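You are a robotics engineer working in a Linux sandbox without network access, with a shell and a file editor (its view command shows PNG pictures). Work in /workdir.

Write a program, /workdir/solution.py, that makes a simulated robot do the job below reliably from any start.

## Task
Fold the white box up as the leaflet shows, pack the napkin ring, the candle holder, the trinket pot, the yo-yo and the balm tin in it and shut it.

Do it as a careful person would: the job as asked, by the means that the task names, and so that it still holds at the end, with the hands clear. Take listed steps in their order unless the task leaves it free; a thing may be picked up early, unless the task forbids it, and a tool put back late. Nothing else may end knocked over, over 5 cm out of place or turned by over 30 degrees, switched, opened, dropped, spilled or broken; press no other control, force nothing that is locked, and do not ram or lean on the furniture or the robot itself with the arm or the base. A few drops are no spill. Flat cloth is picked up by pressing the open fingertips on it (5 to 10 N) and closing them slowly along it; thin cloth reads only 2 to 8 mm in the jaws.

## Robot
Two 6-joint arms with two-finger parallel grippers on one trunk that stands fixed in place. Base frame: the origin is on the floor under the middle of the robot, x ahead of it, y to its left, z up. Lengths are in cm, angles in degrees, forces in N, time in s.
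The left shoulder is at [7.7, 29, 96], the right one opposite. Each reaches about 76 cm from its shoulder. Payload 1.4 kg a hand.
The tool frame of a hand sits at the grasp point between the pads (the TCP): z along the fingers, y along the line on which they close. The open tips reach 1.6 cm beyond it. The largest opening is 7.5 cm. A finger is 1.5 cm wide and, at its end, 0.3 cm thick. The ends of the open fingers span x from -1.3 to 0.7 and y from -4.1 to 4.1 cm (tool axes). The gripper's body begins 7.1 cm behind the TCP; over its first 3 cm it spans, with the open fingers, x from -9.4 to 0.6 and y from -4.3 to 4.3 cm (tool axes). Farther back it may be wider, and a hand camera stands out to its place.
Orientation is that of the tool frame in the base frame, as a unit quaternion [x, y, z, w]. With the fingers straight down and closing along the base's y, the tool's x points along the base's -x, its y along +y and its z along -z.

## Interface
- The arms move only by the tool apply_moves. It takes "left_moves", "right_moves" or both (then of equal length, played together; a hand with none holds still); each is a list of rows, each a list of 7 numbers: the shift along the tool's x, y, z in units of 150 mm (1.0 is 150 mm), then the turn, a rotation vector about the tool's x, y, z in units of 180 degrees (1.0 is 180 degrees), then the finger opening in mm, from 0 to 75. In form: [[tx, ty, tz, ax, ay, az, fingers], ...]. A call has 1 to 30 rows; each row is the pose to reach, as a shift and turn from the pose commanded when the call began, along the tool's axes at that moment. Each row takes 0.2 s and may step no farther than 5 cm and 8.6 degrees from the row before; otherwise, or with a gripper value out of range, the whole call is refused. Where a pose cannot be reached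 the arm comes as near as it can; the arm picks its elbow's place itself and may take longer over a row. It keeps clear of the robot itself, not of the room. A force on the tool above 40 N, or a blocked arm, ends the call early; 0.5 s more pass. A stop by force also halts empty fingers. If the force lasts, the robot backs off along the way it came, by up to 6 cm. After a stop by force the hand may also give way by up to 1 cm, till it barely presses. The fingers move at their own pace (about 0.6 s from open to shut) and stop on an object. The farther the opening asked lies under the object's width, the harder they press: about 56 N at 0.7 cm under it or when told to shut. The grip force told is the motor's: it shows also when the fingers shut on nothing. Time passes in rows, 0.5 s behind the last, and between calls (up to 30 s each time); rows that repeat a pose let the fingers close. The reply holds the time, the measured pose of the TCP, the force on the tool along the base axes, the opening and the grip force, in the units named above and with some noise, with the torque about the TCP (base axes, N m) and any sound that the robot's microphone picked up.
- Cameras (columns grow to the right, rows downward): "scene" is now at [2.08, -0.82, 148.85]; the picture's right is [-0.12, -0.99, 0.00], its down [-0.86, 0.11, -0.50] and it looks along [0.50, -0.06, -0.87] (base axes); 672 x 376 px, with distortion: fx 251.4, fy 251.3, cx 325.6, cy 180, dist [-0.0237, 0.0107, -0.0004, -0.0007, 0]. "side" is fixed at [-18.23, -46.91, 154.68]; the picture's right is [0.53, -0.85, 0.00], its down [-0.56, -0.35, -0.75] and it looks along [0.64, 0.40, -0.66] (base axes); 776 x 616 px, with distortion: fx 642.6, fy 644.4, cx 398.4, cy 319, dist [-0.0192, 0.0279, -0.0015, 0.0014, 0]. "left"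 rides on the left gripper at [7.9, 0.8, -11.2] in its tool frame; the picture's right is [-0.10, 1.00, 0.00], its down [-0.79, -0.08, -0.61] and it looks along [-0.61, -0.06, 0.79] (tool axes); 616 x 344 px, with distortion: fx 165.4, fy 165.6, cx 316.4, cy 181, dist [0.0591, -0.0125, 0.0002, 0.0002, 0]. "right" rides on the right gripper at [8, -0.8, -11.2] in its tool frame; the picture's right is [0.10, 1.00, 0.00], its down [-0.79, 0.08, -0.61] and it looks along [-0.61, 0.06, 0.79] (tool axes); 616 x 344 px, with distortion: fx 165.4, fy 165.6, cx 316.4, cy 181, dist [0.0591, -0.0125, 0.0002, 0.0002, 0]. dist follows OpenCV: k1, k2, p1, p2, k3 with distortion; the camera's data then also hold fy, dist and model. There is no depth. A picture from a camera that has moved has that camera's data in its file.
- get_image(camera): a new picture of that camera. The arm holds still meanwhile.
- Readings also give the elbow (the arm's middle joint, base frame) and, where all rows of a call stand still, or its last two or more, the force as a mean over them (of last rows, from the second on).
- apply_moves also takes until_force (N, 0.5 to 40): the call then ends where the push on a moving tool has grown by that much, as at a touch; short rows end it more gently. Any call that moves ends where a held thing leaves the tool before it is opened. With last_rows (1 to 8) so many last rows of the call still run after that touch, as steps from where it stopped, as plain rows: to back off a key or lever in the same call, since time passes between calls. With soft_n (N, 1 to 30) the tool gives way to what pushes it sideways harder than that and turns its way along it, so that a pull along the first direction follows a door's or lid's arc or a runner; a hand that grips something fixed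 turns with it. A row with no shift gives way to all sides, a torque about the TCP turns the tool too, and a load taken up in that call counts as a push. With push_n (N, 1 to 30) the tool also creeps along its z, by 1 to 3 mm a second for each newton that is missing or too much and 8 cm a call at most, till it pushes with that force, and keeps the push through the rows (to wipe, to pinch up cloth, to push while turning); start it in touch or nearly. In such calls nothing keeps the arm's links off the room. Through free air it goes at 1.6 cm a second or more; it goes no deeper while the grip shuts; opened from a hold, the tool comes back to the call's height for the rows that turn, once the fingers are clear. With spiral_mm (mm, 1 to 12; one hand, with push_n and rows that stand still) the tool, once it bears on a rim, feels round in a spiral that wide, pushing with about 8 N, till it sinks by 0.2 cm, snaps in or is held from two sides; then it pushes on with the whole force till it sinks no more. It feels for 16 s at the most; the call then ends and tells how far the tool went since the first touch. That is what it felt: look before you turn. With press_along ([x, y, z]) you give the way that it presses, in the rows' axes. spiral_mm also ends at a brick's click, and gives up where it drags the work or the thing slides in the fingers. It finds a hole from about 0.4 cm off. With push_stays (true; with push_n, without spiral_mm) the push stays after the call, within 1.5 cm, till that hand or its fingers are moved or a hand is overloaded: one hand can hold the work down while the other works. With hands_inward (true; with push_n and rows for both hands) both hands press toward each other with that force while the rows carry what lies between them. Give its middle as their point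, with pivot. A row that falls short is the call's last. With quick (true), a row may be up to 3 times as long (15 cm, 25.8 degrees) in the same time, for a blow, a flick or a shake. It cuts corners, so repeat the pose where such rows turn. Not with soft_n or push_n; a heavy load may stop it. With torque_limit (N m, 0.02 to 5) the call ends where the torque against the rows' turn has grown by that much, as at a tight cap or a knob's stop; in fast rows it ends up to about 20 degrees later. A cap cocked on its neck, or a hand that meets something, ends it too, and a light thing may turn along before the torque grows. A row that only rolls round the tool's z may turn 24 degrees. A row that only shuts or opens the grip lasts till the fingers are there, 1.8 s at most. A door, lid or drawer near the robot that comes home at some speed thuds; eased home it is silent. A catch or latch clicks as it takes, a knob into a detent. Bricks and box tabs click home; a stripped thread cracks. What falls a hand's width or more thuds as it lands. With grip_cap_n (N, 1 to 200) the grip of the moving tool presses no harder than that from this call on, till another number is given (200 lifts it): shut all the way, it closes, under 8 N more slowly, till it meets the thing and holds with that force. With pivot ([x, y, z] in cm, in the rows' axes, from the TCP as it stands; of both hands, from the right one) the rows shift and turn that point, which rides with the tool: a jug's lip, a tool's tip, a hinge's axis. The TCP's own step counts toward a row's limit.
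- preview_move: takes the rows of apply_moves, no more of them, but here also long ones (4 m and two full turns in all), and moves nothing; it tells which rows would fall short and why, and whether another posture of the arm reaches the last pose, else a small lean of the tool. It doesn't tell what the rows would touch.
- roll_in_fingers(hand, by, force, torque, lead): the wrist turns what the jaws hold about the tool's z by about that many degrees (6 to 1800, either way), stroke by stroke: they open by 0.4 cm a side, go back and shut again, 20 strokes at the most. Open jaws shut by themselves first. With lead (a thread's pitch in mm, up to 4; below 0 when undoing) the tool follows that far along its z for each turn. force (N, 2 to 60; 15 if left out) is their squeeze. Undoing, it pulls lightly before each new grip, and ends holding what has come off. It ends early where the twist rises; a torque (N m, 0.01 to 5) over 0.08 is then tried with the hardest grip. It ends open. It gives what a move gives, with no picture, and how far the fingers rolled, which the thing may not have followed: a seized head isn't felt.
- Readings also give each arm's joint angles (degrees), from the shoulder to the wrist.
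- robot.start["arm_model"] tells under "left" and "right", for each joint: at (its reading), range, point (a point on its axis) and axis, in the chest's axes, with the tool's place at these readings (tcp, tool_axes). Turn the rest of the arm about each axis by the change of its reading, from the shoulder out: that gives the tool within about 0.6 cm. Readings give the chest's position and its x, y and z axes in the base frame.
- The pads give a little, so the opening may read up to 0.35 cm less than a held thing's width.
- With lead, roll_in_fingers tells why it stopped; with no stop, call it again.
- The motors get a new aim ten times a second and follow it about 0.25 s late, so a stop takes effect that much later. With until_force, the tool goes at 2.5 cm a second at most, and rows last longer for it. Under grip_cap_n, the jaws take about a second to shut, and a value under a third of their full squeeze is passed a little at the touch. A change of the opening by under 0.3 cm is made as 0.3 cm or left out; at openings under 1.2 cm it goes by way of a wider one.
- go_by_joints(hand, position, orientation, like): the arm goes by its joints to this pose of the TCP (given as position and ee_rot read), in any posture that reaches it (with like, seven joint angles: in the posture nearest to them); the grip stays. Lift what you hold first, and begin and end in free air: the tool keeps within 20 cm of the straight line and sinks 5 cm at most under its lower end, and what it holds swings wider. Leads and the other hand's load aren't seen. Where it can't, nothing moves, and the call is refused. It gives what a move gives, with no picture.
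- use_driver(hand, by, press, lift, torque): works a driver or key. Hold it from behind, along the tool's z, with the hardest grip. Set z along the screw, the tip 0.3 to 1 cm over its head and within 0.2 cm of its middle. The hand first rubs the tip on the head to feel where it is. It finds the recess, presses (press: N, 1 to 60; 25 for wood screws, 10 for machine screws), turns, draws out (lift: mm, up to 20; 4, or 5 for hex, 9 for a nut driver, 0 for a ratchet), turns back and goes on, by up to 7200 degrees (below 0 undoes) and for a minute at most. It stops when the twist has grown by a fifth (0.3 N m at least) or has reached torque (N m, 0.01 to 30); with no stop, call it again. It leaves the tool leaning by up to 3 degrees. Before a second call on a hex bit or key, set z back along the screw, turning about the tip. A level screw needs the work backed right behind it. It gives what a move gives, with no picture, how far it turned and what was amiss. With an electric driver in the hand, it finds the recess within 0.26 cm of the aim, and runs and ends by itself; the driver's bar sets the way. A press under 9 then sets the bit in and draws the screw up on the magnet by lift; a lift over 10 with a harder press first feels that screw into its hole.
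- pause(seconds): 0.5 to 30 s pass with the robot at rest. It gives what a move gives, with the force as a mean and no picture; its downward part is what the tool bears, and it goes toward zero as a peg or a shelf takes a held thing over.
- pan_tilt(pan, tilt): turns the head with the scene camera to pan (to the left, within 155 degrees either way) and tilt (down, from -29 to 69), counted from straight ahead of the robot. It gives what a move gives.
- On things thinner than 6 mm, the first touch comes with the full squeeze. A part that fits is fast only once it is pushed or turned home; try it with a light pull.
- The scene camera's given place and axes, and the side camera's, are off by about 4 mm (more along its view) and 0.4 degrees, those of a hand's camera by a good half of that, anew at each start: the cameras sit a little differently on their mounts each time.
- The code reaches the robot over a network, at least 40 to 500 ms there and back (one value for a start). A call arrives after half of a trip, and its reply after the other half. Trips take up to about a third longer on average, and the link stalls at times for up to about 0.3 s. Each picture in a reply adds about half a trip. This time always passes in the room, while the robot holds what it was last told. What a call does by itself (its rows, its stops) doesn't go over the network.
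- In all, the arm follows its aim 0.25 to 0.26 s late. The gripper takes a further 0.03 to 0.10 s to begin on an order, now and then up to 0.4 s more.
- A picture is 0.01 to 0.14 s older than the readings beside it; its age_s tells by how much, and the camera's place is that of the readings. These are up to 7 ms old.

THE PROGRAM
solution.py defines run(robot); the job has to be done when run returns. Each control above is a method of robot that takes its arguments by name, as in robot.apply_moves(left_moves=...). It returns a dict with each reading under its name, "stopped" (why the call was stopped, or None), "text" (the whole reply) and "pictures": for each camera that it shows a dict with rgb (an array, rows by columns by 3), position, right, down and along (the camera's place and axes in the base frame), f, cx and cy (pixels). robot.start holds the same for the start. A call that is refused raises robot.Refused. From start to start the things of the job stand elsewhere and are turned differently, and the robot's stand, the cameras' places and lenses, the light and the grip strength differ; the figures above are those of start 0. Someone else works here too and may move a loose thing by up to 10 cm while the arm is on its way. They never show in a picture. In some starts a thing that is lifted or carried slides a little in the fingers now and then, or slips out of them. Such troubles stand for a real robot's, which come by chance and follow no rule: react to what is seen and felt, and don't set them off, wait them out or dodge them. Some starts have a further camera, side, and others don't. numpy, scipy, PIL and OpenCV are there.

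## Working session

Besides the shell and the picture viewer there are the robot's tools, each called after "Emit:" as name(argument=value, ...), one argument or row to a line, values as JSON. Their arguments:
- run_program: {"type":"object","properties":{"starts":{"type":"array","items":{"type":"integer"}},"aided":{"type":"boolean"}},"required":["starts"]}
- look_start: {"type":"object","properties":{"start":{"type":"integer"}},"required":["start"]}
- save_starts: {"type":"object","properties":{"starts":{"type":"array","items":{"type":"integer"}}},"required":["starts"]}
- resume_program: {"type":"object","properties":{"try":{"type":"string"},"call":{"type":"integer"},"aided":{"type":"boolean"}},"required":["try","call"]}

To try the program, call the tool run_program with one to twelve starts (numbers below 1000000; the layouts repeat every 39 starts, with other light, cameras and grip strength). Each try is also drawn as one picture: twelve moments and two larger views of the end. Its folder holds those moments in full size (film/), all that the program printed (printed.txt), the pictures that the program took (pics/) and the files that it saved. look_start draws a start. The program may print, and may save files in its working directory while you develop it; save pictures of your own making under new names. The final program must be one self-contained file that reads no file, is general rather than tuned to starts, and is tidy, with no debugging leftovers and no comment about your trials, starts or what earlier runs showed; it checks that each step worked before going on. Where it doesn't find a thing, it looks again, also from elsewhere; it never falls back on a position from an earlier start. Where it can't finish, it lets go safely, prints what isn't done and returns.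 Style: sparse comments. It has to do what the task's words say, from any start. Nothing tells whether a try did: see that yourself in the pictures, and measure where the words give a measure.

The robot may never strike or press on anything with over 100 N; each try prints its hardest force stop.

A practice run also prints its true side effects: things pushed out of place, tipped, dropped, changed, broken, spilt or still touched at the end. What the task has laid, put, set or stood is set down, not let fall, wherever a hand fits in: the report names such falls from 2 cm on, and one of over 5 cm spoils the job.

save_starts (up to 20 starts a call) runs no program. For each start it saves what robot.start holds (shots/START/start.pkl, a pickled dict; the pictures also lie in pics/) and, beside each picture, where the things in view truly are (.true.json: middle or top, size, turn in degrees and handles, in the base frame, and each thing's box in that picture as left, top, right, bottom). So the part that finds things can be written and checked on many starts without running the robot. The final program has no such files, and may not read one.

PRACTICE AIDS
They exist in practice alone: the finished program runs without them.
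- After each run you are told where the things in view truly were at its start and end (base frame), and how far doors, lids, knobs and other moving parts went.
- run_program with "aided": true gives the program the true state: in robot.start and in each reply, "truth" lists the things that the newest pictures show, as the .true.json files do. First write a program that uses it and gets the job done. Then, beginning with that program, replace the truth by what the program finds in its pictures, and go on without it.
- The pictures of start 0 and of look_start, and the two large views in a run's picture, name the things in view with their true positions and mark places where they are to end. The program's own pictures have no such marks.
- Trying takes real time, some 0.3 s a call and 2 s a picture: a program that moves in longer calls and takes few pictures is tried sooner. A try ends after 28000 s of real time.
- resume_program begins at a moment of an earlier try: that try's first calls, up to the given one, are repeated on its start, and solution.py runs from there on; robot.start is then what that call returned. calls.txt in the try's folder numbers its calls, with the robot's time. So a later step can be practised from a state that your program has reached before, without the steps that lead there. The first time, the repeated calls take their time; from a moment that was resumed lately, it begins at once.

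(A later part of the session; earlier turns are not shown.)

```bash
cd /workdir; ls; wc -l src/*
```

```text
an1.py
an10.py
an11.py
an12.py
an2.py
an3.py
an4.py
an5.py
an6.py
an7.py
an8.py
an9.py
arm.py
bot.py
bound.pkl
box.py
build.sh
cal.pkl
cals.py
cam.py
col.py
crop.py
dry.py
dry2.py
dry3.py
e1.py
e10.py
e11.py
e12.py
e13.py
e2.py
e20.py
e21.py
e22.py
e23.py
e24.py
e25.py
e26.py
e3.py
e4.py
e5.py
e6.py
e7.py
e8.py
e9.py
flatfit.py
geo.py
harness.py
head.py
kin.py
last.sh
lay.py
layouts.pkl
lib0.py
mk.sh
model.py
mont.py
ov.sh
pics
prim.py
rep.py
runs
s1.py
s2.py
sec.sh
see.py
shots
solution.py
src
src_054
start0
t1.py
t2.py
tp.py
tr.py
v
vs.py
vt.py
x1.py
x2.py
   33 src/00_head.py
   78 src/10_kin.py
   84 src/20_box.py
  270 src/30_see.py
   79 src/35_room.py
  122 src/40_arm.py
  153 src/50_rig.py
  192 src/60_hands.py
  216 src/70_fold.py
  160 src/74_pack.py
  122 src/77_close.py
  186 src/80_main.py
   49 src/99_dev.py
 1744 total
```

```bash
cd /workdir; cat src/00_head.py src/10_kin.py src/20_box.py
```

```text
"""Fold the white mailer box, pack five round things in it and shut it.

Lengths are in cm, angles in degrees, forces in N. The box's own frame has y from
the front wall to the lid; L and R in a panel's name mean its -x and +x side.
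"""
import contextlib
import copy
import itertools
import math

import cv2
import numpy as np
from scipy.ndimage import distance_transform_edt, map_coordinates
from scipy.optimize import least_squares
from scipy.spatial import ConvexHull
from scipy.spatial.transform import Rotation as Rot

X, Y, Z = np.eye(3)
TABLE = 74.


class Failed(Exception):
    """A step did not work."""


class Blocked(Failed):
    """An arm was stopped or could not get there."""


class Moved(Failed):
    """Something is no longer where it was."""


# ---------------------------------------------------------------- kinematics

SIDE = {'left': 1, 'right': -1}
LIMITS = np.array([[-148, 173], [-88, 118], [25, 175], [-87, 87], [2, 178], [-118, 118.]])
FLANGE = np.array([[0, 0, 1.], [0, 1, 0], [-1, 0, 0]])
TIP = Z * 1.6


def unit(v):
    return np.asarray(v, float) / np.linalg.norm(v)


def cos_sin(degrees):
    return math.cos(math.radians(degrees)), math.sin(math.radians(degrees))


def rot(axis, degrees):
    x, y, z = axis
    c, s = cos_sin(degrees)
    K = np.array([[0, -z, y], [z, 0, -x], [-y, x, 0]])
    return np.eye(3) + s * K + (1 - c) * K @ K


def turned(vector):
    return Rot.from_rotvec(np.radians(vector)).as_matrix()


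def turn_of(R):
    return np.degrees(Rot.from_matrix(R).as_rotvec())


def lean(azimuth, tilt=0.):
    """Fingers down, tipped toward azimuth with the camera on the low side; they close across it."""
    return rot(Z, azimuth) @ rot(Y, -tilt) @ np.diag([-1., 1, -1])


def roll(degrees, tilt=0.):
    """Fingers closing along y, their tips swung toward +y."""
    return rot(X, degrees) @ lean(0, tilt)


def chain(hand, q):
    """The TCP's pose, and each joint's place and axis."""
    s = SIDE[hand]
    A = rot(Z, -s * q[0])
    B, C, D = (A @ rot(Y, a) for a in (q[1], q[1] + q[2] - 90, q[1] + q[2] + q[3] - 90))
    E = D @ rot(Z, s * (q[4] - 90)) @ rot(X, -s * q[5])
    base = np.array([6, 30. * s, 96])
    joints = np.cumsum([base, A[:, 0] * 2, B[:, 2] * 26.4, C @ [24.5, 0, 6], D[:, 0] * 7.4, np.zeros(3)], 0)
    axes = np.array([-s * Z, A[:, 1], A[:, 1], A[:, 1], s * D[:, 2], -s * E[:, 0]])
    return joints[5] + E @ [16.63, 0, -4.4], E @ FLANGE, joints, axes


def fk(hand, q):
    return chain(hand, q)[:2]


def ik(hand, p, R):
    s = SIDE[hand]
    w = p - R @ [4.4, 0, 16.63] - [6, 30 * s, 96]
    swing = math.atan2(w[1], w[0])
    M = rot(Z, -math.degrees(swing)) @ R @ FLANGE.T
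    pitch = math.atan2(-M[2, 0], M[0, 0])
    r, z = math.hypot(w[0], w[1]) - 2 - 7.4 * math.cos(pitch), w[2] + 7.4 * math.sin(pitch)
    span = math.hypot(r, z)
    c = (26.4 ** 2 + span ** 2 - 24.5 ** 2 - 6 ** 2) / (2 * 26.4 * span)
    if abs(c) > 1:
        return None
    upper = math.atan2(r, z) - math.acos(c)
    fore = math.atan2(26.4 * math.cos(upper) - z, r - 26.4 * math.sin(upper)) + math.atan2(6, 24.5)
    yaw, spin = math.asin(np.clip(M[1, 0], -1, 1)), math.atan2(-M[1, 2], M[1, 1])
    return np.degrees([-s * swing, upper, fore - upper, pitch - fore, s * yaw, -s * spin]) + [0, 0, 90, 0, 90, 0]


def slack_in_joints(q):
    return -np.inf if q is None else min((q - LIMITS[:, 0]).min(), (LIMITS[:, 1] - q).min())


# ---------------------------------------------------------------- the box

CARD = .3


def build_panels():
    """name: parent, a point on the crease, the crease's axis, outline in the flat blank."""
    def both(half):
        return half + [(-x, y) for x, y in half[::-1]]

    panels = {
        'floor': (None, (0, 0), X, both([(7.65, -7.9), (7.65, 7.9)])),
        'front': ('floor', (0, -7.9), -X, both([(7.75, -13.02), (7.75, -7.9)])),
        'rim': ('front', (0, -13.02), -X, both([(7.4, -13.69), (7.4, -13.02)])),
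        'inner': ('rim', (0, -13.69), -X, both([(2.4, -18.75), (2.6, -19.03), (5.75, -19.03), (5.95, -18.75),
                                                (7.15, -18.75), (7.4, -13.69)])),
        'back': ('floor', (0, 7.9), X, both([(7.65, 7.9), (7.65, 13.02)])),
        'lid': ('back', (0, 13.02), X, both([(7.2, 13.02), (7.2, 27.8)])),
        'flap': ('lid', (0, 27.8), X, both([(6.85, 27.8), (5.6, 32.05)]))}
    for s, n in ((-1, 'L'), (1, 'R')):
        for name, parent, at, axis, outline in (
                ('side', 'floor', (s * 7.65, 0), -s * Y, [(7.65, -7.57), (12.77, -7.57), (12.77, 7.57), (7.65, 7.57)]),
                ('front ear', 'side ' + n, (0, -7.57), -X,
                 [(7.95, -13.65), (11.6, -13.65), (12.6, -11.7), (12.6, -7.57), (7.95, -7.57)]),
                ('back ear', 'side ' + n, (0, 7.57), X, [(7.95, 7.57), (12.6, 7.57), (12.6, 11.5), (11.6, 13.45), (7.95, 13.45)]),
                ('wing', 'lid', (s * 7.2, 0), -s * Y,
                 [(7.2, 13.7), (8.3, 14.1), (9.6, 15.1), (10.7, 16.6), (11.5, 18.2), (11.5, 25.5), (7.2, 27.2)])):
            panels[f'{name} {n}'] = parent, at, axis, [(s * x, y) for x, y in outline][::s]
    return panels


PANELS = build_panels()
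NAMES = list(PANELS)


class Box:
    def __init__(self):
        self.c, self.yaw, self.a = np.array([0, 0, TABLE]), 0., dict.fromkeys(PANELS, 0.)

    @property
    def B(self):
        return rot(Z, self.yaw)

    def at(self, x, y, z=0.):
        return self.c + self.B @ [x, y, z]

    def pose(self, x, y, z, R):
        return self.at(x, y, z), self.B @ R

    def local(self, p):
        return (p - self.c) @ self.B

    def put(self, x, y, yaw):
        box = copy.copy(self)
        box.c, box.yaw = np.array([x, y, TABLE]), yaw
        return box

    def corners(self):
        return np.array([t + R @ [*p, 0] for name, (R, t) in self.frames().items() if name for p in PANELS[name][3]])

    def frames(self, **angles):
        frames = {None: (self.B, self.c + Z * CARD / 2)}
        for name, (parent, at, axis, _) in PANELS.items():
            R, t = frames[parent]
            A, p = rot(axis, angles.get(name, self.a[name])), np.array([*at, 0.])
            frames[name] = R @ A, t + R @ (p - A @ p)
        return frames

    def on(self, name, x, y, z=0., **angles):
        """Where a point of the flat blank is once the creases are at these angles."""
        R, t = self.frames(**angles)[name]
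        return t + R @ [x, y, z]

    def distance(self, P, standing=False):
        """How far each point is from the card, or from the panels that don't lie flat."""
        frames, least = self.frames(), np.full(len(P), 99.)
        for name, walls in zip(PANELS, PANEL_WALLS):
            R, t = frames[name]
            if not standing or any(abs(self.a[hinge]) > 3 for hinge in lineage(name)):
                Q = (P - t) @ R
                least = np.minimum(least, np.hypot(np.maximum(0, (Q[:, :2] @ walls[:, :2].T + walls[:, 2]).max(1)), Q[:, 2]))
        return least - CARD / 2
```

```bash
cd /workdir; cat src/30_see.py src/35_room.py
```

```text
# ---------------------------------------------------------------- seeing

def cuboid(*spans):
    return np.stack(np.meshgrid(*spans), -1).reshape(-1, 3)


def tube(a, b, r):
    d = unit(np.subtract(b, a))
    u = unit(np.cross(d, [.3, .5, .8]))
    turn = np.linspace(0, 2 * np.pi, 10, endpoint=False)[:, None]
    ring = r * (u * np.cos(turn) + np.cross(d, u) * np.sin(turn))
    return np.concatenate([ring + p for p in np.linspace(a, b, 6)])


FINGER = np.array([[x, y, 1.6 - h] for h in (0, .7, 1.4, 2.2, 3.2, 4.4, 5.7, 7.1, 8.7)
                   for x in np.linspace(.75, max(-9.2, -.7 - 1.2 * h), 2 + int(h)) for y in (0, min(2.8, .35 + .345 * h))])
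PLATFORM = cuboid(np.linspace(-10, 15.3, 6), np.linspace(-42, 42, 12), (83.5, 89))


def arm_parts(hand, q, shift, width):
    """Convex lumps that together cover an arm."""
    p, R, joints, axes = chain(hand, q)
    side = SIDE[hand]
    finger = FINGER + Y * width / 2
    tool = [finger, finger * [1, -1, 1], cuboid(np.linspace(-9.4, .8, 6), (-4.6, 0, 4.6), (-10.5, -7.1)),
            tube((-4.4, 0, -10), (-4.4, 0, -21), 3.6),
            cuboid((6.6, 10.2), (.8 * side - 1.8, .8 * side + 1.8), (-13.8, -10.2)),
            tube((-1, 0, -15), (8, .8 * side, -12.5), 1)]
    elbow = joints[2]
    bend = elbow + rot(Z, -side * q[0]) @ rot(Y, q[1] + q[2] - 90) @ [2, 0, 6]
    links = [tube(joints[1] - Z * 6, elbow, 3.8), tube(elbow * 1.4 - bend * .4, bend * 1.4 - elbow * .4, 4.8),
             tube(bend, joints[3], 3.6), tube(joints[3], joints[4], 3.6), tube(joints[4], joints[4] + side * axes[4] * 9, 3.3)]
    return [part @ R.T + p + shift for part in tool] + [part + shift for part in links]


class View:
    """A picture, its camera's pose and what the robot itself hides in it."""

    def __init__(self, picture, p, R, slack, parts=()):
        self.rgb = picture['rgb'].astype(np.float32)
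        self.p, self.R, self.slack = p, R, np.repeat(slack, 3)
        self.f = np.array([picture['f'], picture.get('fy', picture['f'])])
        self.centre = np.array([picture['cx'], picture['cy']])
        self.dist = np.array(picture.get('dist', np.zeros(5)), float)
        red, green, blue = np.moveaxis(cv2.blur(self.rgb, (5, 5)), 2, 0) + 1
        brown = (red > 1.35 * blue) & (red > 1.12 * green) & (red < 1.8 * green) & (red > 50)
        self.wood = np.median(self.rgb[brown], 0) if brown.sum() > 500 else np.array([130., 90, 62])
        # zero on wood, lit or shaded, and about one on lit card
        pale = self.rgb[..., 2] / self.wood[2] - self.rgb[..., 0] / self.wood[0]
        self.pale = cv2.GaussianBlur(pale, (0, 0), .7) / 1.4
        red, green, blue = np.moveaxis(np.log((self.rgb + 4) / (self.wood + 4)), 2, 0)
        self.tint = cv2.GaussianBlur(np.dstack([red - green, blue - green, green]).astype(np.float32), (0, 0), .6)
        self.hidden = np.zeros(pale.shape, np.uint8)
        for part in parts:
            uv, ok = self.project(part)
            if ok.sum() > 2:
                cv2.fillConvexPoly(self.hidden, cv2.convexHull(uv[ok].astype(np.int32)), 1)
        self.hidden = cv2.dilate(self.hidden, np.ones((7, 7), np.uint8))
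        self.hidden[:2] = self.hidden[-2:] = self.hidden[:, :2] = self.hidden[:, -2:] = 1

    def project(self, P):
        Q = (P - self.p) @ self.R
        xy = Q[..., :2] / np.maximum(Q[..., 2:], 1e-3)
        r = np.sum(xy ** 2, -1, keepdims=True)
        ok = (Q[..., 2] > 1) & (r[..., 0] < 12)
        k1, k2, p1, p2, k3 = self.dist
        r = np.minimum(r, 4.5)
        t = np.array([p2, p1])
        bent = xy * (1 + k1 * r + k2 * r ** 2 + k3 * r ** 3 + 2 * (xy @ t)[..., None]) + t * r
        return np.clip(bent * self.f + self.centre, -2000, 2000), ok

    def shows(self, P):
        uv, ok = self.project(P)
        h, w = self.hidden.shape
        i = np.clip(np.rint(uv), 0, [w - 1, h - 1]).astype(int)
        return uv, ok & (self.hidden[i[..., 1], i[..., 0]] == 0)

    def sample(self, uv, image=None):
        image = self.pale if image is None else image
        return map_coordinates(image, [uv[..., 1], uv[..., 0]], order=1, mode='nearest')

    def nudge(self, step):
        self.p = self.p + step[:3]
        self.R = turned(step[3:]) @ self.R

    def tints(self, P):
        """Redness, blueness and brightness beside the table's at these points, and which of them the picture shows."""
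        uv, ok = self.shows(P)
        return np.stack([self.sample(uv, plane) for plane in np.moveaxis(self.tint, 2, 0)], -1), ok


def likeness(tints, tint, spread):
    return np.exp(-np.sum(((tints - tint) / spread) ** 2, -1) / 2)


def build_outline():
    """Points along all panel edges: panel, place, direction, and whether it is a crease."""
    rows, walls = [], np.zeros((len(PANELS), 10, 3))
    for k, (name, (parent, at, axis, poly)) in enumerate(PANELS.items()):
        poly = np.array(poly)
        hull = ConvexHull(poly).equations
        walls[k, :len(hull)] = hull
        for a, b in zip(poly, np.roll(poly, -1, 0)):
            length = np.linalg.norm(b - a)
            along = (b - a) / length
            for t in np.arange(.3, length - .25, .45):
                p = a + along * t
                on = lambda at, axis: abs((p - at) @ [axis[1], -axis[0]]) < .01
                crease = parent is not None and on(at, axis)
                if crease or not any(v[0] == name and on(v[1], v[2]) for v in PANELS.values()):
                    rows.append([k, *p, 0, *along, 0, crease])
    rows = np.array(rows)
    return rows[:, 0].astype(int), rows[:, 1:4], rows[:, 4:7], rows[:, 7] > 0, walls


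EDGE_PANEL, EDGE_AT, EDGE_ALONG, EDGE_CREASE, PANEL_WALLS = build_outline()


def lineage(name):
    return [] if name == 'floor' else [name] + lineage(PANELS[name][0])


MOVED_BY = np.array([[hinge in lineage(name) for hinge in NAMES] for name in NAMES])


def moved_by(hinges):
    return MOVED_BY[:, [NAMES.index(name) for name in hinges]].any(1)


def card_along(origin, P, Rs, ts):
    """How far along the rays through P each panel is met, with P at 1."""
    o = np.einsum('kij,ki->kj', Rs, origin - ts)
    d = np.einsum('kij,ni->nkj', Rs, P - origin)
    t = -o[:, 2] / np.where(abs(d[..., 2]) < 1e-9, 1e-9, d[..., 2])
    xy = o[:, :2] + t[..., None] * d[..., :2]
    within = (np.einsum('nkj,kej->nke', xy, PANEL_WALLS[..., :2]) + PANEL_WALLS[..., 2]).max(2) <= 1e-6
    return np.where(within & (t > 0), t, np.inf)


def edges_in_view(view, frames, only=None, masked=True):
    """Where the picture should step down from card: panel, point, pixel, outward normal, and whether to the table."""
    Rs, ts = (np.array([frames[n][i] for n in NAMES]) for i in (0, 1))
    pick = np.ones(len(EDGE_PANEL), bool) if only is None else only[EDGE_PANEL]
    k, crease = EDGE_PANEL[pick], EDGE_CREASE[pick]
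    mid = np.einsum('nij,nj->ni', Rs[k], EDGE_AT[pick]) + ts[k]
    along = np.einsum('nij,nj->ni', Rs[k], EDGE_ALONG[pick])
    ray = mid - view.p
    depth = np.linalg.norm(ray, axis=1, keepdims=True)
    face = -Rs[k, :, 2] * np.sign(np.sum(Rs[k, :, 2] * ray, 1, keepdims=True))
    outward = np.cross(along, Rs[k, :, 2])
    across = np.cross(ray, along)
    across *= np.sign(np.sum(across * outward, 1, keepdims=True)) / (np.linalg.norm(across, axis=1, keepdims=True) + 1e-9)
    pixel = depth / view.f[0]
    P = mid + CARD / 2 * np.where(crease[:, None], across, face)
    inner = card_along(view.p, mid - across * pixel * 1.2, Rs, ts)
    outer = card_along(view.p, mid + across * (pixel * 2 + .15), Rs, ts).min(1)
    own = inner[np.arange(len(k)), k]
    bare = np.isinf(outer) & np.isfinite(own) & (inner.min(1) > np.where(np.isfinite(own), own, 0) - .35 / depth[:, 0])
    # against other card only a cut edge shows, as a dark strip
    strip = ~crease & (-np.sum(outward * ray, 1) > .5 * depth[:, 0]) & np.isfinite(outer) & (outer > 1 + 1 / depth[:, 0])
    strip &= np.where(k[:, None] == np.arange(len(NAMES)), np.inf, inner).min(1) > 1 - .1 / depth[:, 0]
    k, P, along, across, bare = (np.r_[a[bare | strip & np.isfinite(own)], b[strip]] for a, b in (
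        (k, k), (P, mid - CARD / 2 * face), (along, along), (across, -across), (bare, bare)))
    uv, ok = view.shows(P) if masked else view.project(P)
    n = (view.project(P + .05 * along)[0] - uv)[:, ::-1] * [1, -1]
    n *= np.sign(np.sum(n * (view.project(P + .05 * across)[0] - uv), 1, keepdims=True))
    n /= np.linalg.norm(n, axis=1, keepdims=True) + 1e-9
    return k[ok], P[ok], uv[ok], n[ok], bare[ok]


def nearest_steps(view, uv, n, reach):
    """Offset along each normal to the best step down, and its height."""
    s = np.arange(-reach - 2, reach + 2.01, .5)
    line = view.sample(uv[:, None] + s[:, None] * n[:, None])
    step, s = line[:, :-4] - line[:, 4:], s[2:-2]
    peak = (step[:, 1:-1] >= step[:, :-2]) & (step[:, 1:-1] > step[:, 2:])
    merit = np.where(peak, np.minimum(step[:, 1:-1], .35) * np.exp(-(s[1:-1] / reach) ** 2), 0)
    i, j = np.arange(len(uv)), merit.argmax(1) + 1
    a, b, c = step[i, j - 1], step[i, j], step[i, j + 1]
    return s[j] + .25 * np.clip((a - c) / np.minimum(a - 2 * b + c, -1e-6), -1, 1), b * (merit.max(1, initial=0) > 0)


def fit(views, box, play, reaches, only=None):
    """Move box, creases and cameras till the edges lie on the pictures.

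    play: how unsure x, y, yaw and each crease are. Returns the share and count of
    matched edge points, and the information matrix.
    """
    sure = np.concatenate([play] + [v.slack for v in views]) ** -2.
    total = np.zeros(len(sure))
    for reach in reaches:
        frames = box.frames()
        axes = np.array([frames[n][0] @ PANELS[n][2] for n in NAMES[1:]])
        pivots = np.array([box.on(n, *PANELS[n][1]) for n in NAMES[1:]])
        H, g, matched, expected = np.diag(sure), -sure * total, 0, 1
        for i, view in enumerate(views):
            k, P, uv, n, bare = edges_in_view(view, frames, only)
            off, height = nearest_steps(view, uv, n, reach)
            D = np.stack([np.sum((view.project(P + .01 * e)[0] - uv) * n, 1) for e in (X, Y, Z)], 1) * 100
            J = np.zeros((len(P), len(sure)))
            J[:, :2], J[:, 2] = D[:, :2], np.radians(np.cross(P - box.c, D)[:, 2])
            J[:, 3:17] = np.radians(np.sum(np.cross(P[:, None] - pivots, D[:, None]) * axes, 2)) * MOVED_BY[k, 1:]
            J[:, 17 + 6 * i:23 + 6 * i] = -np.c_[D, np.radians(np.cross(P - view.p, D))]
            w = np.clip((height - .05) / .25, 0, 1) / (1 + (off / max(.5, reach / 3)) ** 2) / max(1, reach / 3) ** 2
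            H, g = H + J.T * w @ J, g + J.T @ (w * off)
            found = (abs(off) < 1.2) & (height > .07)
            matched, expected = matched + found.sum(), expected + np.sum(found | bare)
        step = np.linalg.solve(H, g)
        total += step
        box.c, box.yaw = box.c + [*step[:2], 0], box.yaw + step[2]
        for name, d in zip(NAMES[1:], step[3:17]):
            box.a[name] += d
        for view, d in zip(views, step[17:].reshape(-1, 6)):
            view.nudge(d)
    return matched / expected, matched, H


def scan(views, box, name, low, high, only):
    """The crease angle that the pictures support best, and that support."""
    angles = np.arange(low, high + 1, 2.)
    support = np.zeros(len(angles))
    for i, a in enumerate(angles):
        frames = box.frames(**{name: a})
        for view in views:
            uv, n = edges_in_view(view, frames, only)[2:4]
            step = view.sample(uv - n) - view.sample(uv + n)
            support[i] += np.sum(np.clip(step / .2, -.3, 1) - .2)
    return angles[support.argmax()], support.max()


def search(view, box, centres, yaws, gap=3):
    """Try the box in many places of one picture and leave it in the best."""
    soft = np.clip(cv2.GaussianBlur(view.pale, (0, 0), gap / 3) / .35, 0, 1)
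    best = -np.inf, box.c, box.yaw
    for box.yaw in yaws:
        _, P, _, n, _ = edges_in_view(view, box.frames(), masked=False)
        P, n = P[::len(P) // 80 + 1], n[::len(P) // 80 + 1] * gap
        uv, ok = view.shows(P + (centres - box.c)[:, None])
        score = np.mean((view.sample(uv - n, soft) - view.sample(uv + n, soft) - .15) * ok, 1)
        best = max(best, (score.max(), centres[score.argmax()], box.yaw), key=lambda b: b[0])
    score, box.c, box.yaw = best
    return score


def places(x, y, half_x, half_y, step):
    return cuboid(np.arange(x - half_x, x + half_x + .01, step), np.arange(y - half_y, y + half_y + .01, step), [TABLE])


def straighten(view, box):
    """The view from a camera of unknown error, turned till the box fits; also what fit returns."""
    soft = np.clip(cv2.GaussianBlur(view.pale, (0, 0), 2.5) / .35, 0, 1)
    turns = cuboid(np.arange(-12, 12.1, 1.5), np.arange(-12, 12.1, 1.5), np.arange(-9, 10, 3)) @ view.R.T
    _, P, uv, n, _ = edges_in_view(view, box.frames(), masked=False)
    pick = np.flatnonzero((abs(uv - view.centre) < view.centre + 40).all(1))[::3]
    pivot = view.p + view.R[:, 1] * 8
    uv, ok = view.shows((P[pick] - pivot) @ turned(turns) + pivot)
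    score = np.sum((view.sample(uv - 5 * n[pick], soft) - view.sample(uv + 5 * n[pick], soft) - .15) * ok, 1) / (ok.sum(1) + 20)
    best = None
    for turn in [np.zeros(3), *turns[np.argsort(-score)[:24:2]]]:
        trial = copy.copy(view)
        trial.slack = np.repeat([1.5, 4.], 3)
        trial.nudge(np.r_[(turned(turn) - np.eye(3)) @ (view.p - pivot), turn])
        result = trial, *fit([trial], copy.deepcopy(box), np.r_[.01, .01, .01, np.full(14, .2)], [14, 11, 9, 6, 4, 3, 2, 2])
        if best is None or result[1] > best[1]:
            best = result
        if best[1] > .88:
            break
    return best


# name: radius, height, radius of the clearest rim, and rings of a tint (from, to, tint, spread);
# a second ring's brightness counts from the first one's
THINGS = {
    'balm tin': (2.4, 1.9, 2.4, [(.8, 2., (-.06, -.56, .45), (.08, .28, .5))]),
    'yo-yo': (2.5, 2.1, 2.45, [(.8, 2., (.72, .02, -.52), (.2, .12, .45))]),
    'candle holder': (2.7, 2.1, 1.85, [(.5, 1.4, (-.23, .21, .7), (.07, .07, .45)), (2.15, 2.5, (-.05, -.06, -.45), (.08, .1, .35))]),
    'napkin ring': (2.3, 2., 2.3, [(1.7, 2.05, (-.17, .12, .45), (.07, .07, .45)), (.3, 1., (-.1, .08, -.85), (.18, .15, .4))]),
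    'trinket pot': (2.2, 2.2, 2.2, [(.7, 1.7, (.04, .125, -.42), (.07, .06, .35))])}
LEAFLET_LEAN = .42


def circle(degrees):
    return np.stack([np.cos(np.radians(degrees)), np.sin(np.radians(degrees)), 0 * degrees], -1)


def spot(view, name, feet):
    """Which of these places a thing most likely stands on, and how well it matches."""
    _, height, _, rings = THINGS[name]
    score, level = np.ones(len(feet)), 0
    for low, high, tint, spread in rings:
        ring = (np.linspace(low, high, 3)[:, None, None] * circle(np.arange(0, 360, 30.))).reshape(-1, 3)
        tints, ok = view.tints(feet[:, None] + Z * height + ring)
        like = np.sum(np.sqrt(likeness(tints - level, tint, spread)) * ok, 1) / np.maximum(ok.sum(1), .7 * len(ring))
        score = np.minimum(score, like ** 2)
        level = tints.mean(1, keepdims=True) * Z
    return feet[score.argmax()], score.max()


def pinpoint(view, name, foot):
    """Go by the far half of the top's rim, the only edge that the thing's own side does not blur."""
    _, height, rim, rings = THINGS[name]
    away = foot - view.p
    arc = circle(np.degrees(np.arctan2(away[1], away[0])) + np.arange(-100, 101, 8.))
    gap = max(.15, 1.1 * np.linalg.norm(away) / view.f[0])
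    near = foot + cuboid(np.arange(-1.2, 1.21, .08), np.arange(-1.2, 1.21, .08), [0.])
    (inside, ok), (outside, ok_too) = (view.tints(near[:, None] + Z * height + arc * r) for r in (rim - gap, rim + gap))
    way = unit(np.multiply(rings[0][2], [1, 1, .15]))
    edge = np.sum(np.sqrt(np.clip((inside - outside) @ way, 0, .6)) * ok * ok_too, 1)
    return near[edge.argmax()] if (ok & ok_too).mean() > .6 else foot


class Room:
    """Where there is bare table, and how far the leaflet lets a hand go."""

    def __init__(self, view, box):
        self.xs, self.ys = np.arange(10, 90, .5), np.arange(-55, 60, .5)
        grid = np.stack(np.meshgrid(self.xs, self.ys, [TABLE], indexing='ij'), -1)[:, :, 0]
        tints, ok = view.tints(grid)
        like = likeness(tints, 0, (.1, .1, .9))
        blank = box.distance(grid.reshape(-1, 3)).reshape(like.shape) < 1
        disc = cv2.getStructuringElement(cv2.MORPH_ELLIPSE, (19, 19))
        top = cv2.morphologyEx(((like > .4) & ok | blank).astype(np.uint8), cv2.MORPH_OPEN, np.ones((5, 5), np.uint8))
        top = cv2.morphologyEx(cv2.morphologyEx(top, cv2.MORPH_CLOSE, disc), cv2.MORPH_OPEN, disc)
        labels = cv2.connectedComponents(top)[1]
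        top = labels == labels[self.cell(box.c)]
        self.inland = distance_transform_edt(top) / 2
        beyond = ~top & ok & (self.xs[:, None] > 42)
        self.far = np.where(top.any(0) & beyond.any(0), self.xs[beyond.argmax(0)], 90)
        self.right = self.ys[np.argmax(top.sum(0) > 60)]
        self.far[self.ys < self.right + 4] = 90
        near_top = (distance_transform_edt(~top) < 8) & (self.xs[:, None] < self.far - 1) & (self.ys < 40)
        self.feet = grid[near_top]

    def cell(self, P):
        return tuple(np.clip(np.rint((P[..., k] - axis[0]) * 2).astype(int), 0, len(axis) - 1) for k, axis in enumerate((self.xs, self.ys)))

    def to_leaflet(self, P):
        aside = np.arange(-6, 7)
        ahead = self.far[self.cell(P[:, None] + aside[:, None] * Y)[1]] + (P[:, 2:] - TABLE) * LEAFLET_LEAN - P[:, :1]
        return np.maximum(.9 * ahead, abs(aside)).min()

    def gap(self, parts):
        """The least distance of an arm from leaflet, platform and table; the fingers may touch the table."""
        hand = np.concatenate(parts[:6])
        platform = np.maximum(0, np.c_[hand[:, 0] - 17.3, abs(hand[:, 1]) - 45.5, abs(hand[:, 2] - 86.5) - 3])
        return min(self.to_leaflet(np.concatenate(parts[:6] + parts[8:])), np.linalg.norm(platform, axis=1).min(),
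                   np.concatenate(parts[2:6])[:, 2].min() - TABLE + 1)
```

```bash
cd /workdir; cat src/40_arm.py src/50_rig.py
```

```text
# ---------------------------------------------------------------- the arms

LAG = np.array([.05, .22, .22, .5, .4, .4])         # degrees that friction holds a joint back
STIFFNESS = np.array([350, 350, 350, 35, 20, 20.])  # N m per radian


class Arm:
    """Poses are those of the point midway between the fingertips, with the arm's errors taken out."""

    def __init__(self, rig, hand):
        self.rig, self.hand = rig, hand
        self.error = np.zeros(15)  # joint offsets, base shift, camera mount
        self.grip = min(75., 10 * self.width)
        self.contact = TIP
        self.restart()
        self.adrift = False

    def restart(self):
        self.q = self.sent = self.read()
        self.aim, self.row = self.pose(), np.r_[self.q, self.grip]
        self.lead, self.trim, self.force = np.zeros(6), np.zeros(6), np.zeros(3)

    @property
    def width(self):
        return self.rig.last[self.hand + '_width']

    def read(self):
        last = self.rig.last
        return ik(self.hand, np.array(last[self.hand + '_position']), Rot.from_quat(last[self.hand + '_ee_rot']).as_matrix())

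    def pose(self, q=None):
        p, R = fk(self.hand, (self.read() if q is None else q) + self.error[:6])
        return p + R @ TIP + self.error[6:9], R

    def joints(self, p, R):
        q = ik(self.hand, p - R @ TIP - self.error[6:9], R)
        return None if q is None else q - self.error[:6]

    def nearest_joints(self, p, R, guess):
        """Near the end of a joint's range the hand leans by a few degrees instead."""
        def misfit(q):
            tip, axes = self.pose(q)
            return np.r_[(tip - p) * 200, turn_of(axes @ R.T)]

        q = self.joints(p, R)
        if slack_in_joints(q) >= 0:
            return q
        best = least_squares(misfit, np.clip(guess, *LIMITS.T), bounds=LIMITS.T, ftol=1e-5)
        if np.linalg.norm(best.fun) > 9:
            raise Blocked(f'the {self.hand} arm cannot reach {np.round(p)}')
        return best.x

    def parts(self, q=None, width=None):
        q = self.read() if q is None else q
        return arm_parts(self.hand, q + self.error[:6], self.error[6:9], self.width if width is None else width)

    def wind_up(self, q, force):
        """How far the soft joints must be sent past q for the contact point to push with force."""
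        p, R, joints, axes = chain(self.hand, q)
        return np.degrees(np.sum(axes * np.cross(p + R @ self.contact - joints, force), 1) / 100 / STIFFNESS)

    def plan(self, *way, step=3., turn=7., hold=0, force=None, grip=None):
        """Rows through the poses (place, axes and perhaps a grip), ending with force and hold rows at rest."""
        stops, (p, R), grip = [], self.aim, self.grip if grip is None else grip
        for goal, axes, *new_grip in way:
            grip, swing = new_grip[0] if new_grip else grip, turn_of(R.T @ axes)
            n = math.ceil(max(1, np.linalg.norm(goal - p) / step, np.linalg.norm(swing) / turn))
            for t in np.arange(1, n + 1) / n:
                stops.append((self.nearest_joints(p + (goal - p) * t, R @ turned(swing * t), stops[-1][0] if stops else self.q), grip))
            p, R = goal, axes
        stops += [(stops[-1][0] if stops else self.q, grip)] * hold
        old, new, rows = self.force, self.force if force is None else np.array(force, float), []
        for k, (q, g) in enumerate(stops):
            self.lead, self.q = np.clip(self.lead + (q - self.q) * 3, -LAG, LAG), q
            push = old + (new - old) * min(1, (k + 1) / max(1, len(stops) - hold / 2))
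            rows.append(np.r_[np.clip(q + self.lead + self.trim + self.wind_up(q, push), *(LIMITS + [-.8, .8]).T), g, q])
        self.aim, self.force, self.grip = (p, R), new, grip
        return rows

    def move(self, *way, cap=None, **how):
        self.rig.play({self: self.plan(*way, **how)}, cap)

    def to(self, p, **how):
        self.move((p, self.aim[1]), **how)

    def true_up(self):
        """Make up for what the arm trails its aim by in free air."""
        self.trim = self.trim + np.clip(self.q - self.read(), -3, 3) * np.repeat([.6, .3], 3)

    def press(self, force, hold=3):
        self.move(force=-Z * force, hold=hold)

    def swing(self, p, R, **how):
        """Through free air, by the joints where the straight way is out of their range."""
        self.trim, self.contact = np.zeros(6), TIP
        self.recover()
        try:
            self.move((p, R), **how)
        except Blocked:
            goal = self.joints(p, R)
            if self.adrift or slack_in_joints(goal) < 0:
                raise
            self.move(*(self.pose(q) for q in np.linspace(self.q, goal, 13)[1:]), **how)

    def recover(self):
        """After a stop the robot's own idea of the commanded pose is only roughly known: set it anew."""
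        if self.adrift:
            p, R = fk(self.hand, self.sent)
            try:
                self.rig.call('go_by_joints', hand=self.hand, position=p.tolist(), orientation=Rot.from_matrix(R).as_quat().tolist(),
                              like=self.rig.last[self.hand + '_joint angles'])
            except self.rig.robot.Refused as why:
                log('refused', why)  #D
                return
            self.adrift = False


def row_between(hand, q0, q1):
    (p0, R0), (p1, R1) = fk(hand, q0), fk(hand, q1)
    return np.r_[(p1 - p0) @ R0 / 15, turn_of(R0.T @ R1) / 180]


class Rig:
    """The robot with both arms and its cameras, and what it knows of the box."""

    def __init__(self, robot):
        self.robot, self.last, self.heard = robot, robot.start, ''
        self.left, self.right = self.arms = Arm(self, 'left'), Arm(self, 'right')
        self.box = Box()
        self.head_error, self.sightings, self.box_places, self.views = np.zeros(6), [], [], []

    def call(self, name, **arguments):
        self.last = getattr(self.robot, name)(**arguments)
        self.heard += str(self.last.get('heard') or '')

    def play(self, plans, cap=None):
        """Run both arms' rows together, in calls and steps that the robot accepts."""
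        while any(plans.values()):
            count = max(map(len, plans.values()))
            plans = {arm: rows + (rows or [arm.row])[-1:] * (count - len(rows)) for arm, rows in plans.items()}
            chunk, done = {arm: [] for arm in plans}, []
            while len(done) < 30 and (not done or done[-1] < count):
                k = done[-1] if done else 0
                ends = {arm: (chunk[arm][-1][:6] if done else arm.sent, rows[k]) for arm, rows in plans.items()}
                strides = [abs(row_between(arm.hand, q, row[:6])) for arm, (q, row) in ends.items()]
                n = math.ceil(max(1, *(max(np.linalg.norm(s[:3]) * 15 / 4.6, np.linalg.norm(s[3:]) * 180 / 8.1) for s in strides)))
                for arm, (q, row) in ends.items():
                    chunk[arm].append(np.r_[q + (row[:6] - q) / n, row[6:]])
                done.append(k + (n == 1))
            moves = {arm.hand + '_moves': [[*row_between(arm.hand, arm.sent, row[:6]).tolist(), float(row[6])] for row in rows]
                     for arm, rows in chunk.items()}
            DEV.chunk = {arm.hand: rows for arm, rows in chunk.items()}  #D
            self.call('apply_moves', **moves, **({} if cap is None else {'grip_cap_n': cap}))
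            for arm, rows in chunk.items():
                arm.sent, arm.row = rows[-1][:6], rows[-1]
            why, cap = self.last['stopped'] or next((key for key in self.last if 'out of reach' in key), ''), None
            if why:
                log('  !!', why, *[v for k, v in self.last.items() if 'out of reach' in k])  #D
                for arm in self.arms:
                    arm.sent, arm.adrift = arm.read(), True
                if 'left the tool' not in why:
                    for arm in self.arms:
                        arm.restart()
                    raise Blocked(why)
                # card that springs out of the jaws ends a call as well; go on from that row
                k = done[min(len(done), max(2, int(why.split('row ')[1].split()[0]))) - 2]
                plans = {arm: plans.get(arm, [])[k:] or [arm.row] for arm in self.arms}
            else:
                plans = {arm: rows[done[-1]:] for arm, rows in plans.items()}

    def camera_pose(self, camera, q, p, R, error):
        """Where a camera truly is that the robot believes to be at p, R."""
        if camera == 'scene':
            return p + error[:3], turned(error[3:]) @ R
        (p0, R0), (p1, R1) = fk(camera, q), fk(camera, q + error[:6])
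        return p1 + error[6:9] + R1 @ ((p - p0) @ R0 + error[9:12]), R1 @ turned(error[12:]) @ R0.T @ R

    def view(self, camera):
        picture = self.robot.get_image(camera=camera)['pictures'][camera]
        arm = getattr(self, camera, None)
        u, _, v = np.linalg.svd(np.array([picture[k] for k in ('right', 'down', 'along')]).T)
        told = camera, arm and arm.read(), np.array(picture['position']), u @ v
        p, R = self.camera_pose(*told, arm.error if arm else self.head_error)
        parts = [PLATFORM] + [part for a in self.arms for k, part in enumerate(a.parts()) if a is not arm or k < 4]
        view = View(picture, p, R, (.07, .12) if arm else (.03, .02), parts)
        view.told = told
        DEV.keep(picture, view, parts)  #D
        return view

    def sight(self, view):
        """Note where this camera is as seen from the flat blank."""
        view, share, count, H = straighten(view, self.box)
        log('  sight', view.told[0], round(share, 2), count, np.sqrt(np.diag(np.linalg.inv(H))[17:]))  #D
        if share < .85 or count < 70:
            return False
        spread = np.linalg.inv(H)[17:, 17:] + np.diag(np.repeat([.06, .12] if view.told[0] != 'scene' else [.01, .01], 3) ** 2)
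        self.sightings.append((view.told, self.box.local(view.p), self.box.B.T @ view.R,
                               np.linalg.cholesky(np.linalg.inv(spread)).T, len(self.box_places) - 1))
        self.calibrate()
        return True

    def note_place(self, view):
        self.box_places.append(np.r_[self.box.c[:2], self.box.yaw])
        if not self.sight(view):
            self.box_places.pop()
            raise Failed('I cannot see the box well')

    def calibrate(self):
        """Find the errors of arms and cameras that explain all sightings of the blank."""
        def misfit(x):
            errors, rows = {'left': x[:15], 'right': x[15:30], 'scene': x[30:36]}, [x[:36] / usual]
            for told, p, R, weight, k in self.sightings:
                *centre, yaw = x[36 + 3 * k:39 + 3 * k]
                B, (p1, R1) = rot(Z, yaw), self.camera_pose(*told, errors[told[0]])
                rows.append(weight @ np.r_[B @ p + [*centre, TABLE] - p1, turn_of(B @ R @ R1.T)])
            return np.concatenate(rows + [(x[36:] - start[36:]) / 20])

        usual = np.r_[np.tile(np.repeat([1.5, 3, .25, .2, .25], 3), 2), np.repeat([.5, .4], 3)]
        start = np.concatenate([self.left.error, self.right.error, self.head_error, *self.box_places])
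        x = least_squares(misfit, start, x_scale='jac', ftol=1e-3).x
        x = least_squares(misfit, x, x_scale='jac', ftol=1e-3, loss='soft_l1', f_scale=2).x
        log('     misfit before', misfit(start)[36:][6 * len(self.sightings) - 6:][:6], 'rms', np.sqrt(np.mean(misfit(x)[36:] ** 2)).round(2))  #D
        self.left.error, self.right.error, self.head_error = x[:15], x[15:30], x[30:36]
        self.box_places = list(x[36:].reshape(-1, 3))
        self.box.c[:2], self.box.yaw = x[-3:-1], x[-1]
        for arm in self.arms:
            arm.aim = arm.pose(arm.q)

    def find_box(self, view, area, yaws):
        """Look for the box all over an area; true if one of the best places fits."""
        tries = []
        for yaw in yaws:
            box = copy.deepcopy(self.box)
            tries.append((search(view, box, area, [yaw]), box))
        fits = []
        for _, box in sorted(tries, key=lambda t: -t[0])[:6]:
            share, count, _ = fit([copy.copy(view)], box, np.r_[2, 2, 5, self.crease_play()], [6, 5, 3, 2, 2])
            fits.append((share * min(1, count / 60), box))
        share, box = max(fits, key=lambda t: t[0])
        log('  find', round(share, 2), box.c, round(box.yaw, 1))  #D
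        if share > .65:
            self.box.c, self.box.yaw = box.c, (box.yaw + 180) % 360 - 180
        return share > .65

    def crease_play(self):
        return [2. if abs(self.box.a[name]) > 3 else .2 for name in NAMES[1:]]

    def look(self, *cameras, loose=None):
        """Bring the box's place up to date, and measure the loose creases, each within its range."""
        loose = loose or {}
        views = [self.view(camera) for camera in cameras]
        for attempt in range(3):
            box, seen = copy.deepcopy(self.box), [copy.copy(view) for view in views]
            share, count, H = fit(seen, box, np.r_[1, 1, 2, self.crease_play()], [8, 5, 3, 2], ~moved_by(loose))
            if share > .6 and count > 30 and (np.diag(np.linalg.inv(H))[:3] < [.04, .04, .3]).all():
                break
            log('  poor look', cameras, round(share, 2), count, np.diag(np.linalg.inv(H))[:3])  #D
            if 'scene' not in cameras:
                cameras, views = ('scene', *cameras), [self.view('scene')] + views
            elif not self.find_box(views[cameras.index('scene')], places(*self.box.c[:2], 13, 13, 1), self.box.yaw + np.arange(-42, 43, 6)):
                raise Failed('I cannot see the box')
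        else:
            raise Failed('I cannot see the box')
        for k, (name, span) in enumerate(loose.items()):
            box.a[name], support = scan(seen, box, name, *span, moved_by([name]) & ~moved_by(list(loose)[k + 1:]))
            log(f'     scan {name} {box.a[name]:.0f} support {support:.0f}')  #D
        if loose:
            fit(seen, box, np.r_[.2, .2, .5, [2. if abs(box.a[name]) > 3 or name in loose else .2 for name in NAMES[1:]]], [2, 2])
        moved = np.linalg.norm(box.c - self.box.c) + abs(box.yaw - self.box.yaw) / 4
        self.box.c, self.box.yaw, self.views = box.c, box.yaw, seen
        self.box.a.update({name: box.a[name] for name in loose})
        DEV.looked(cameras, share, count, moved, loose)  #D
        return moved
```

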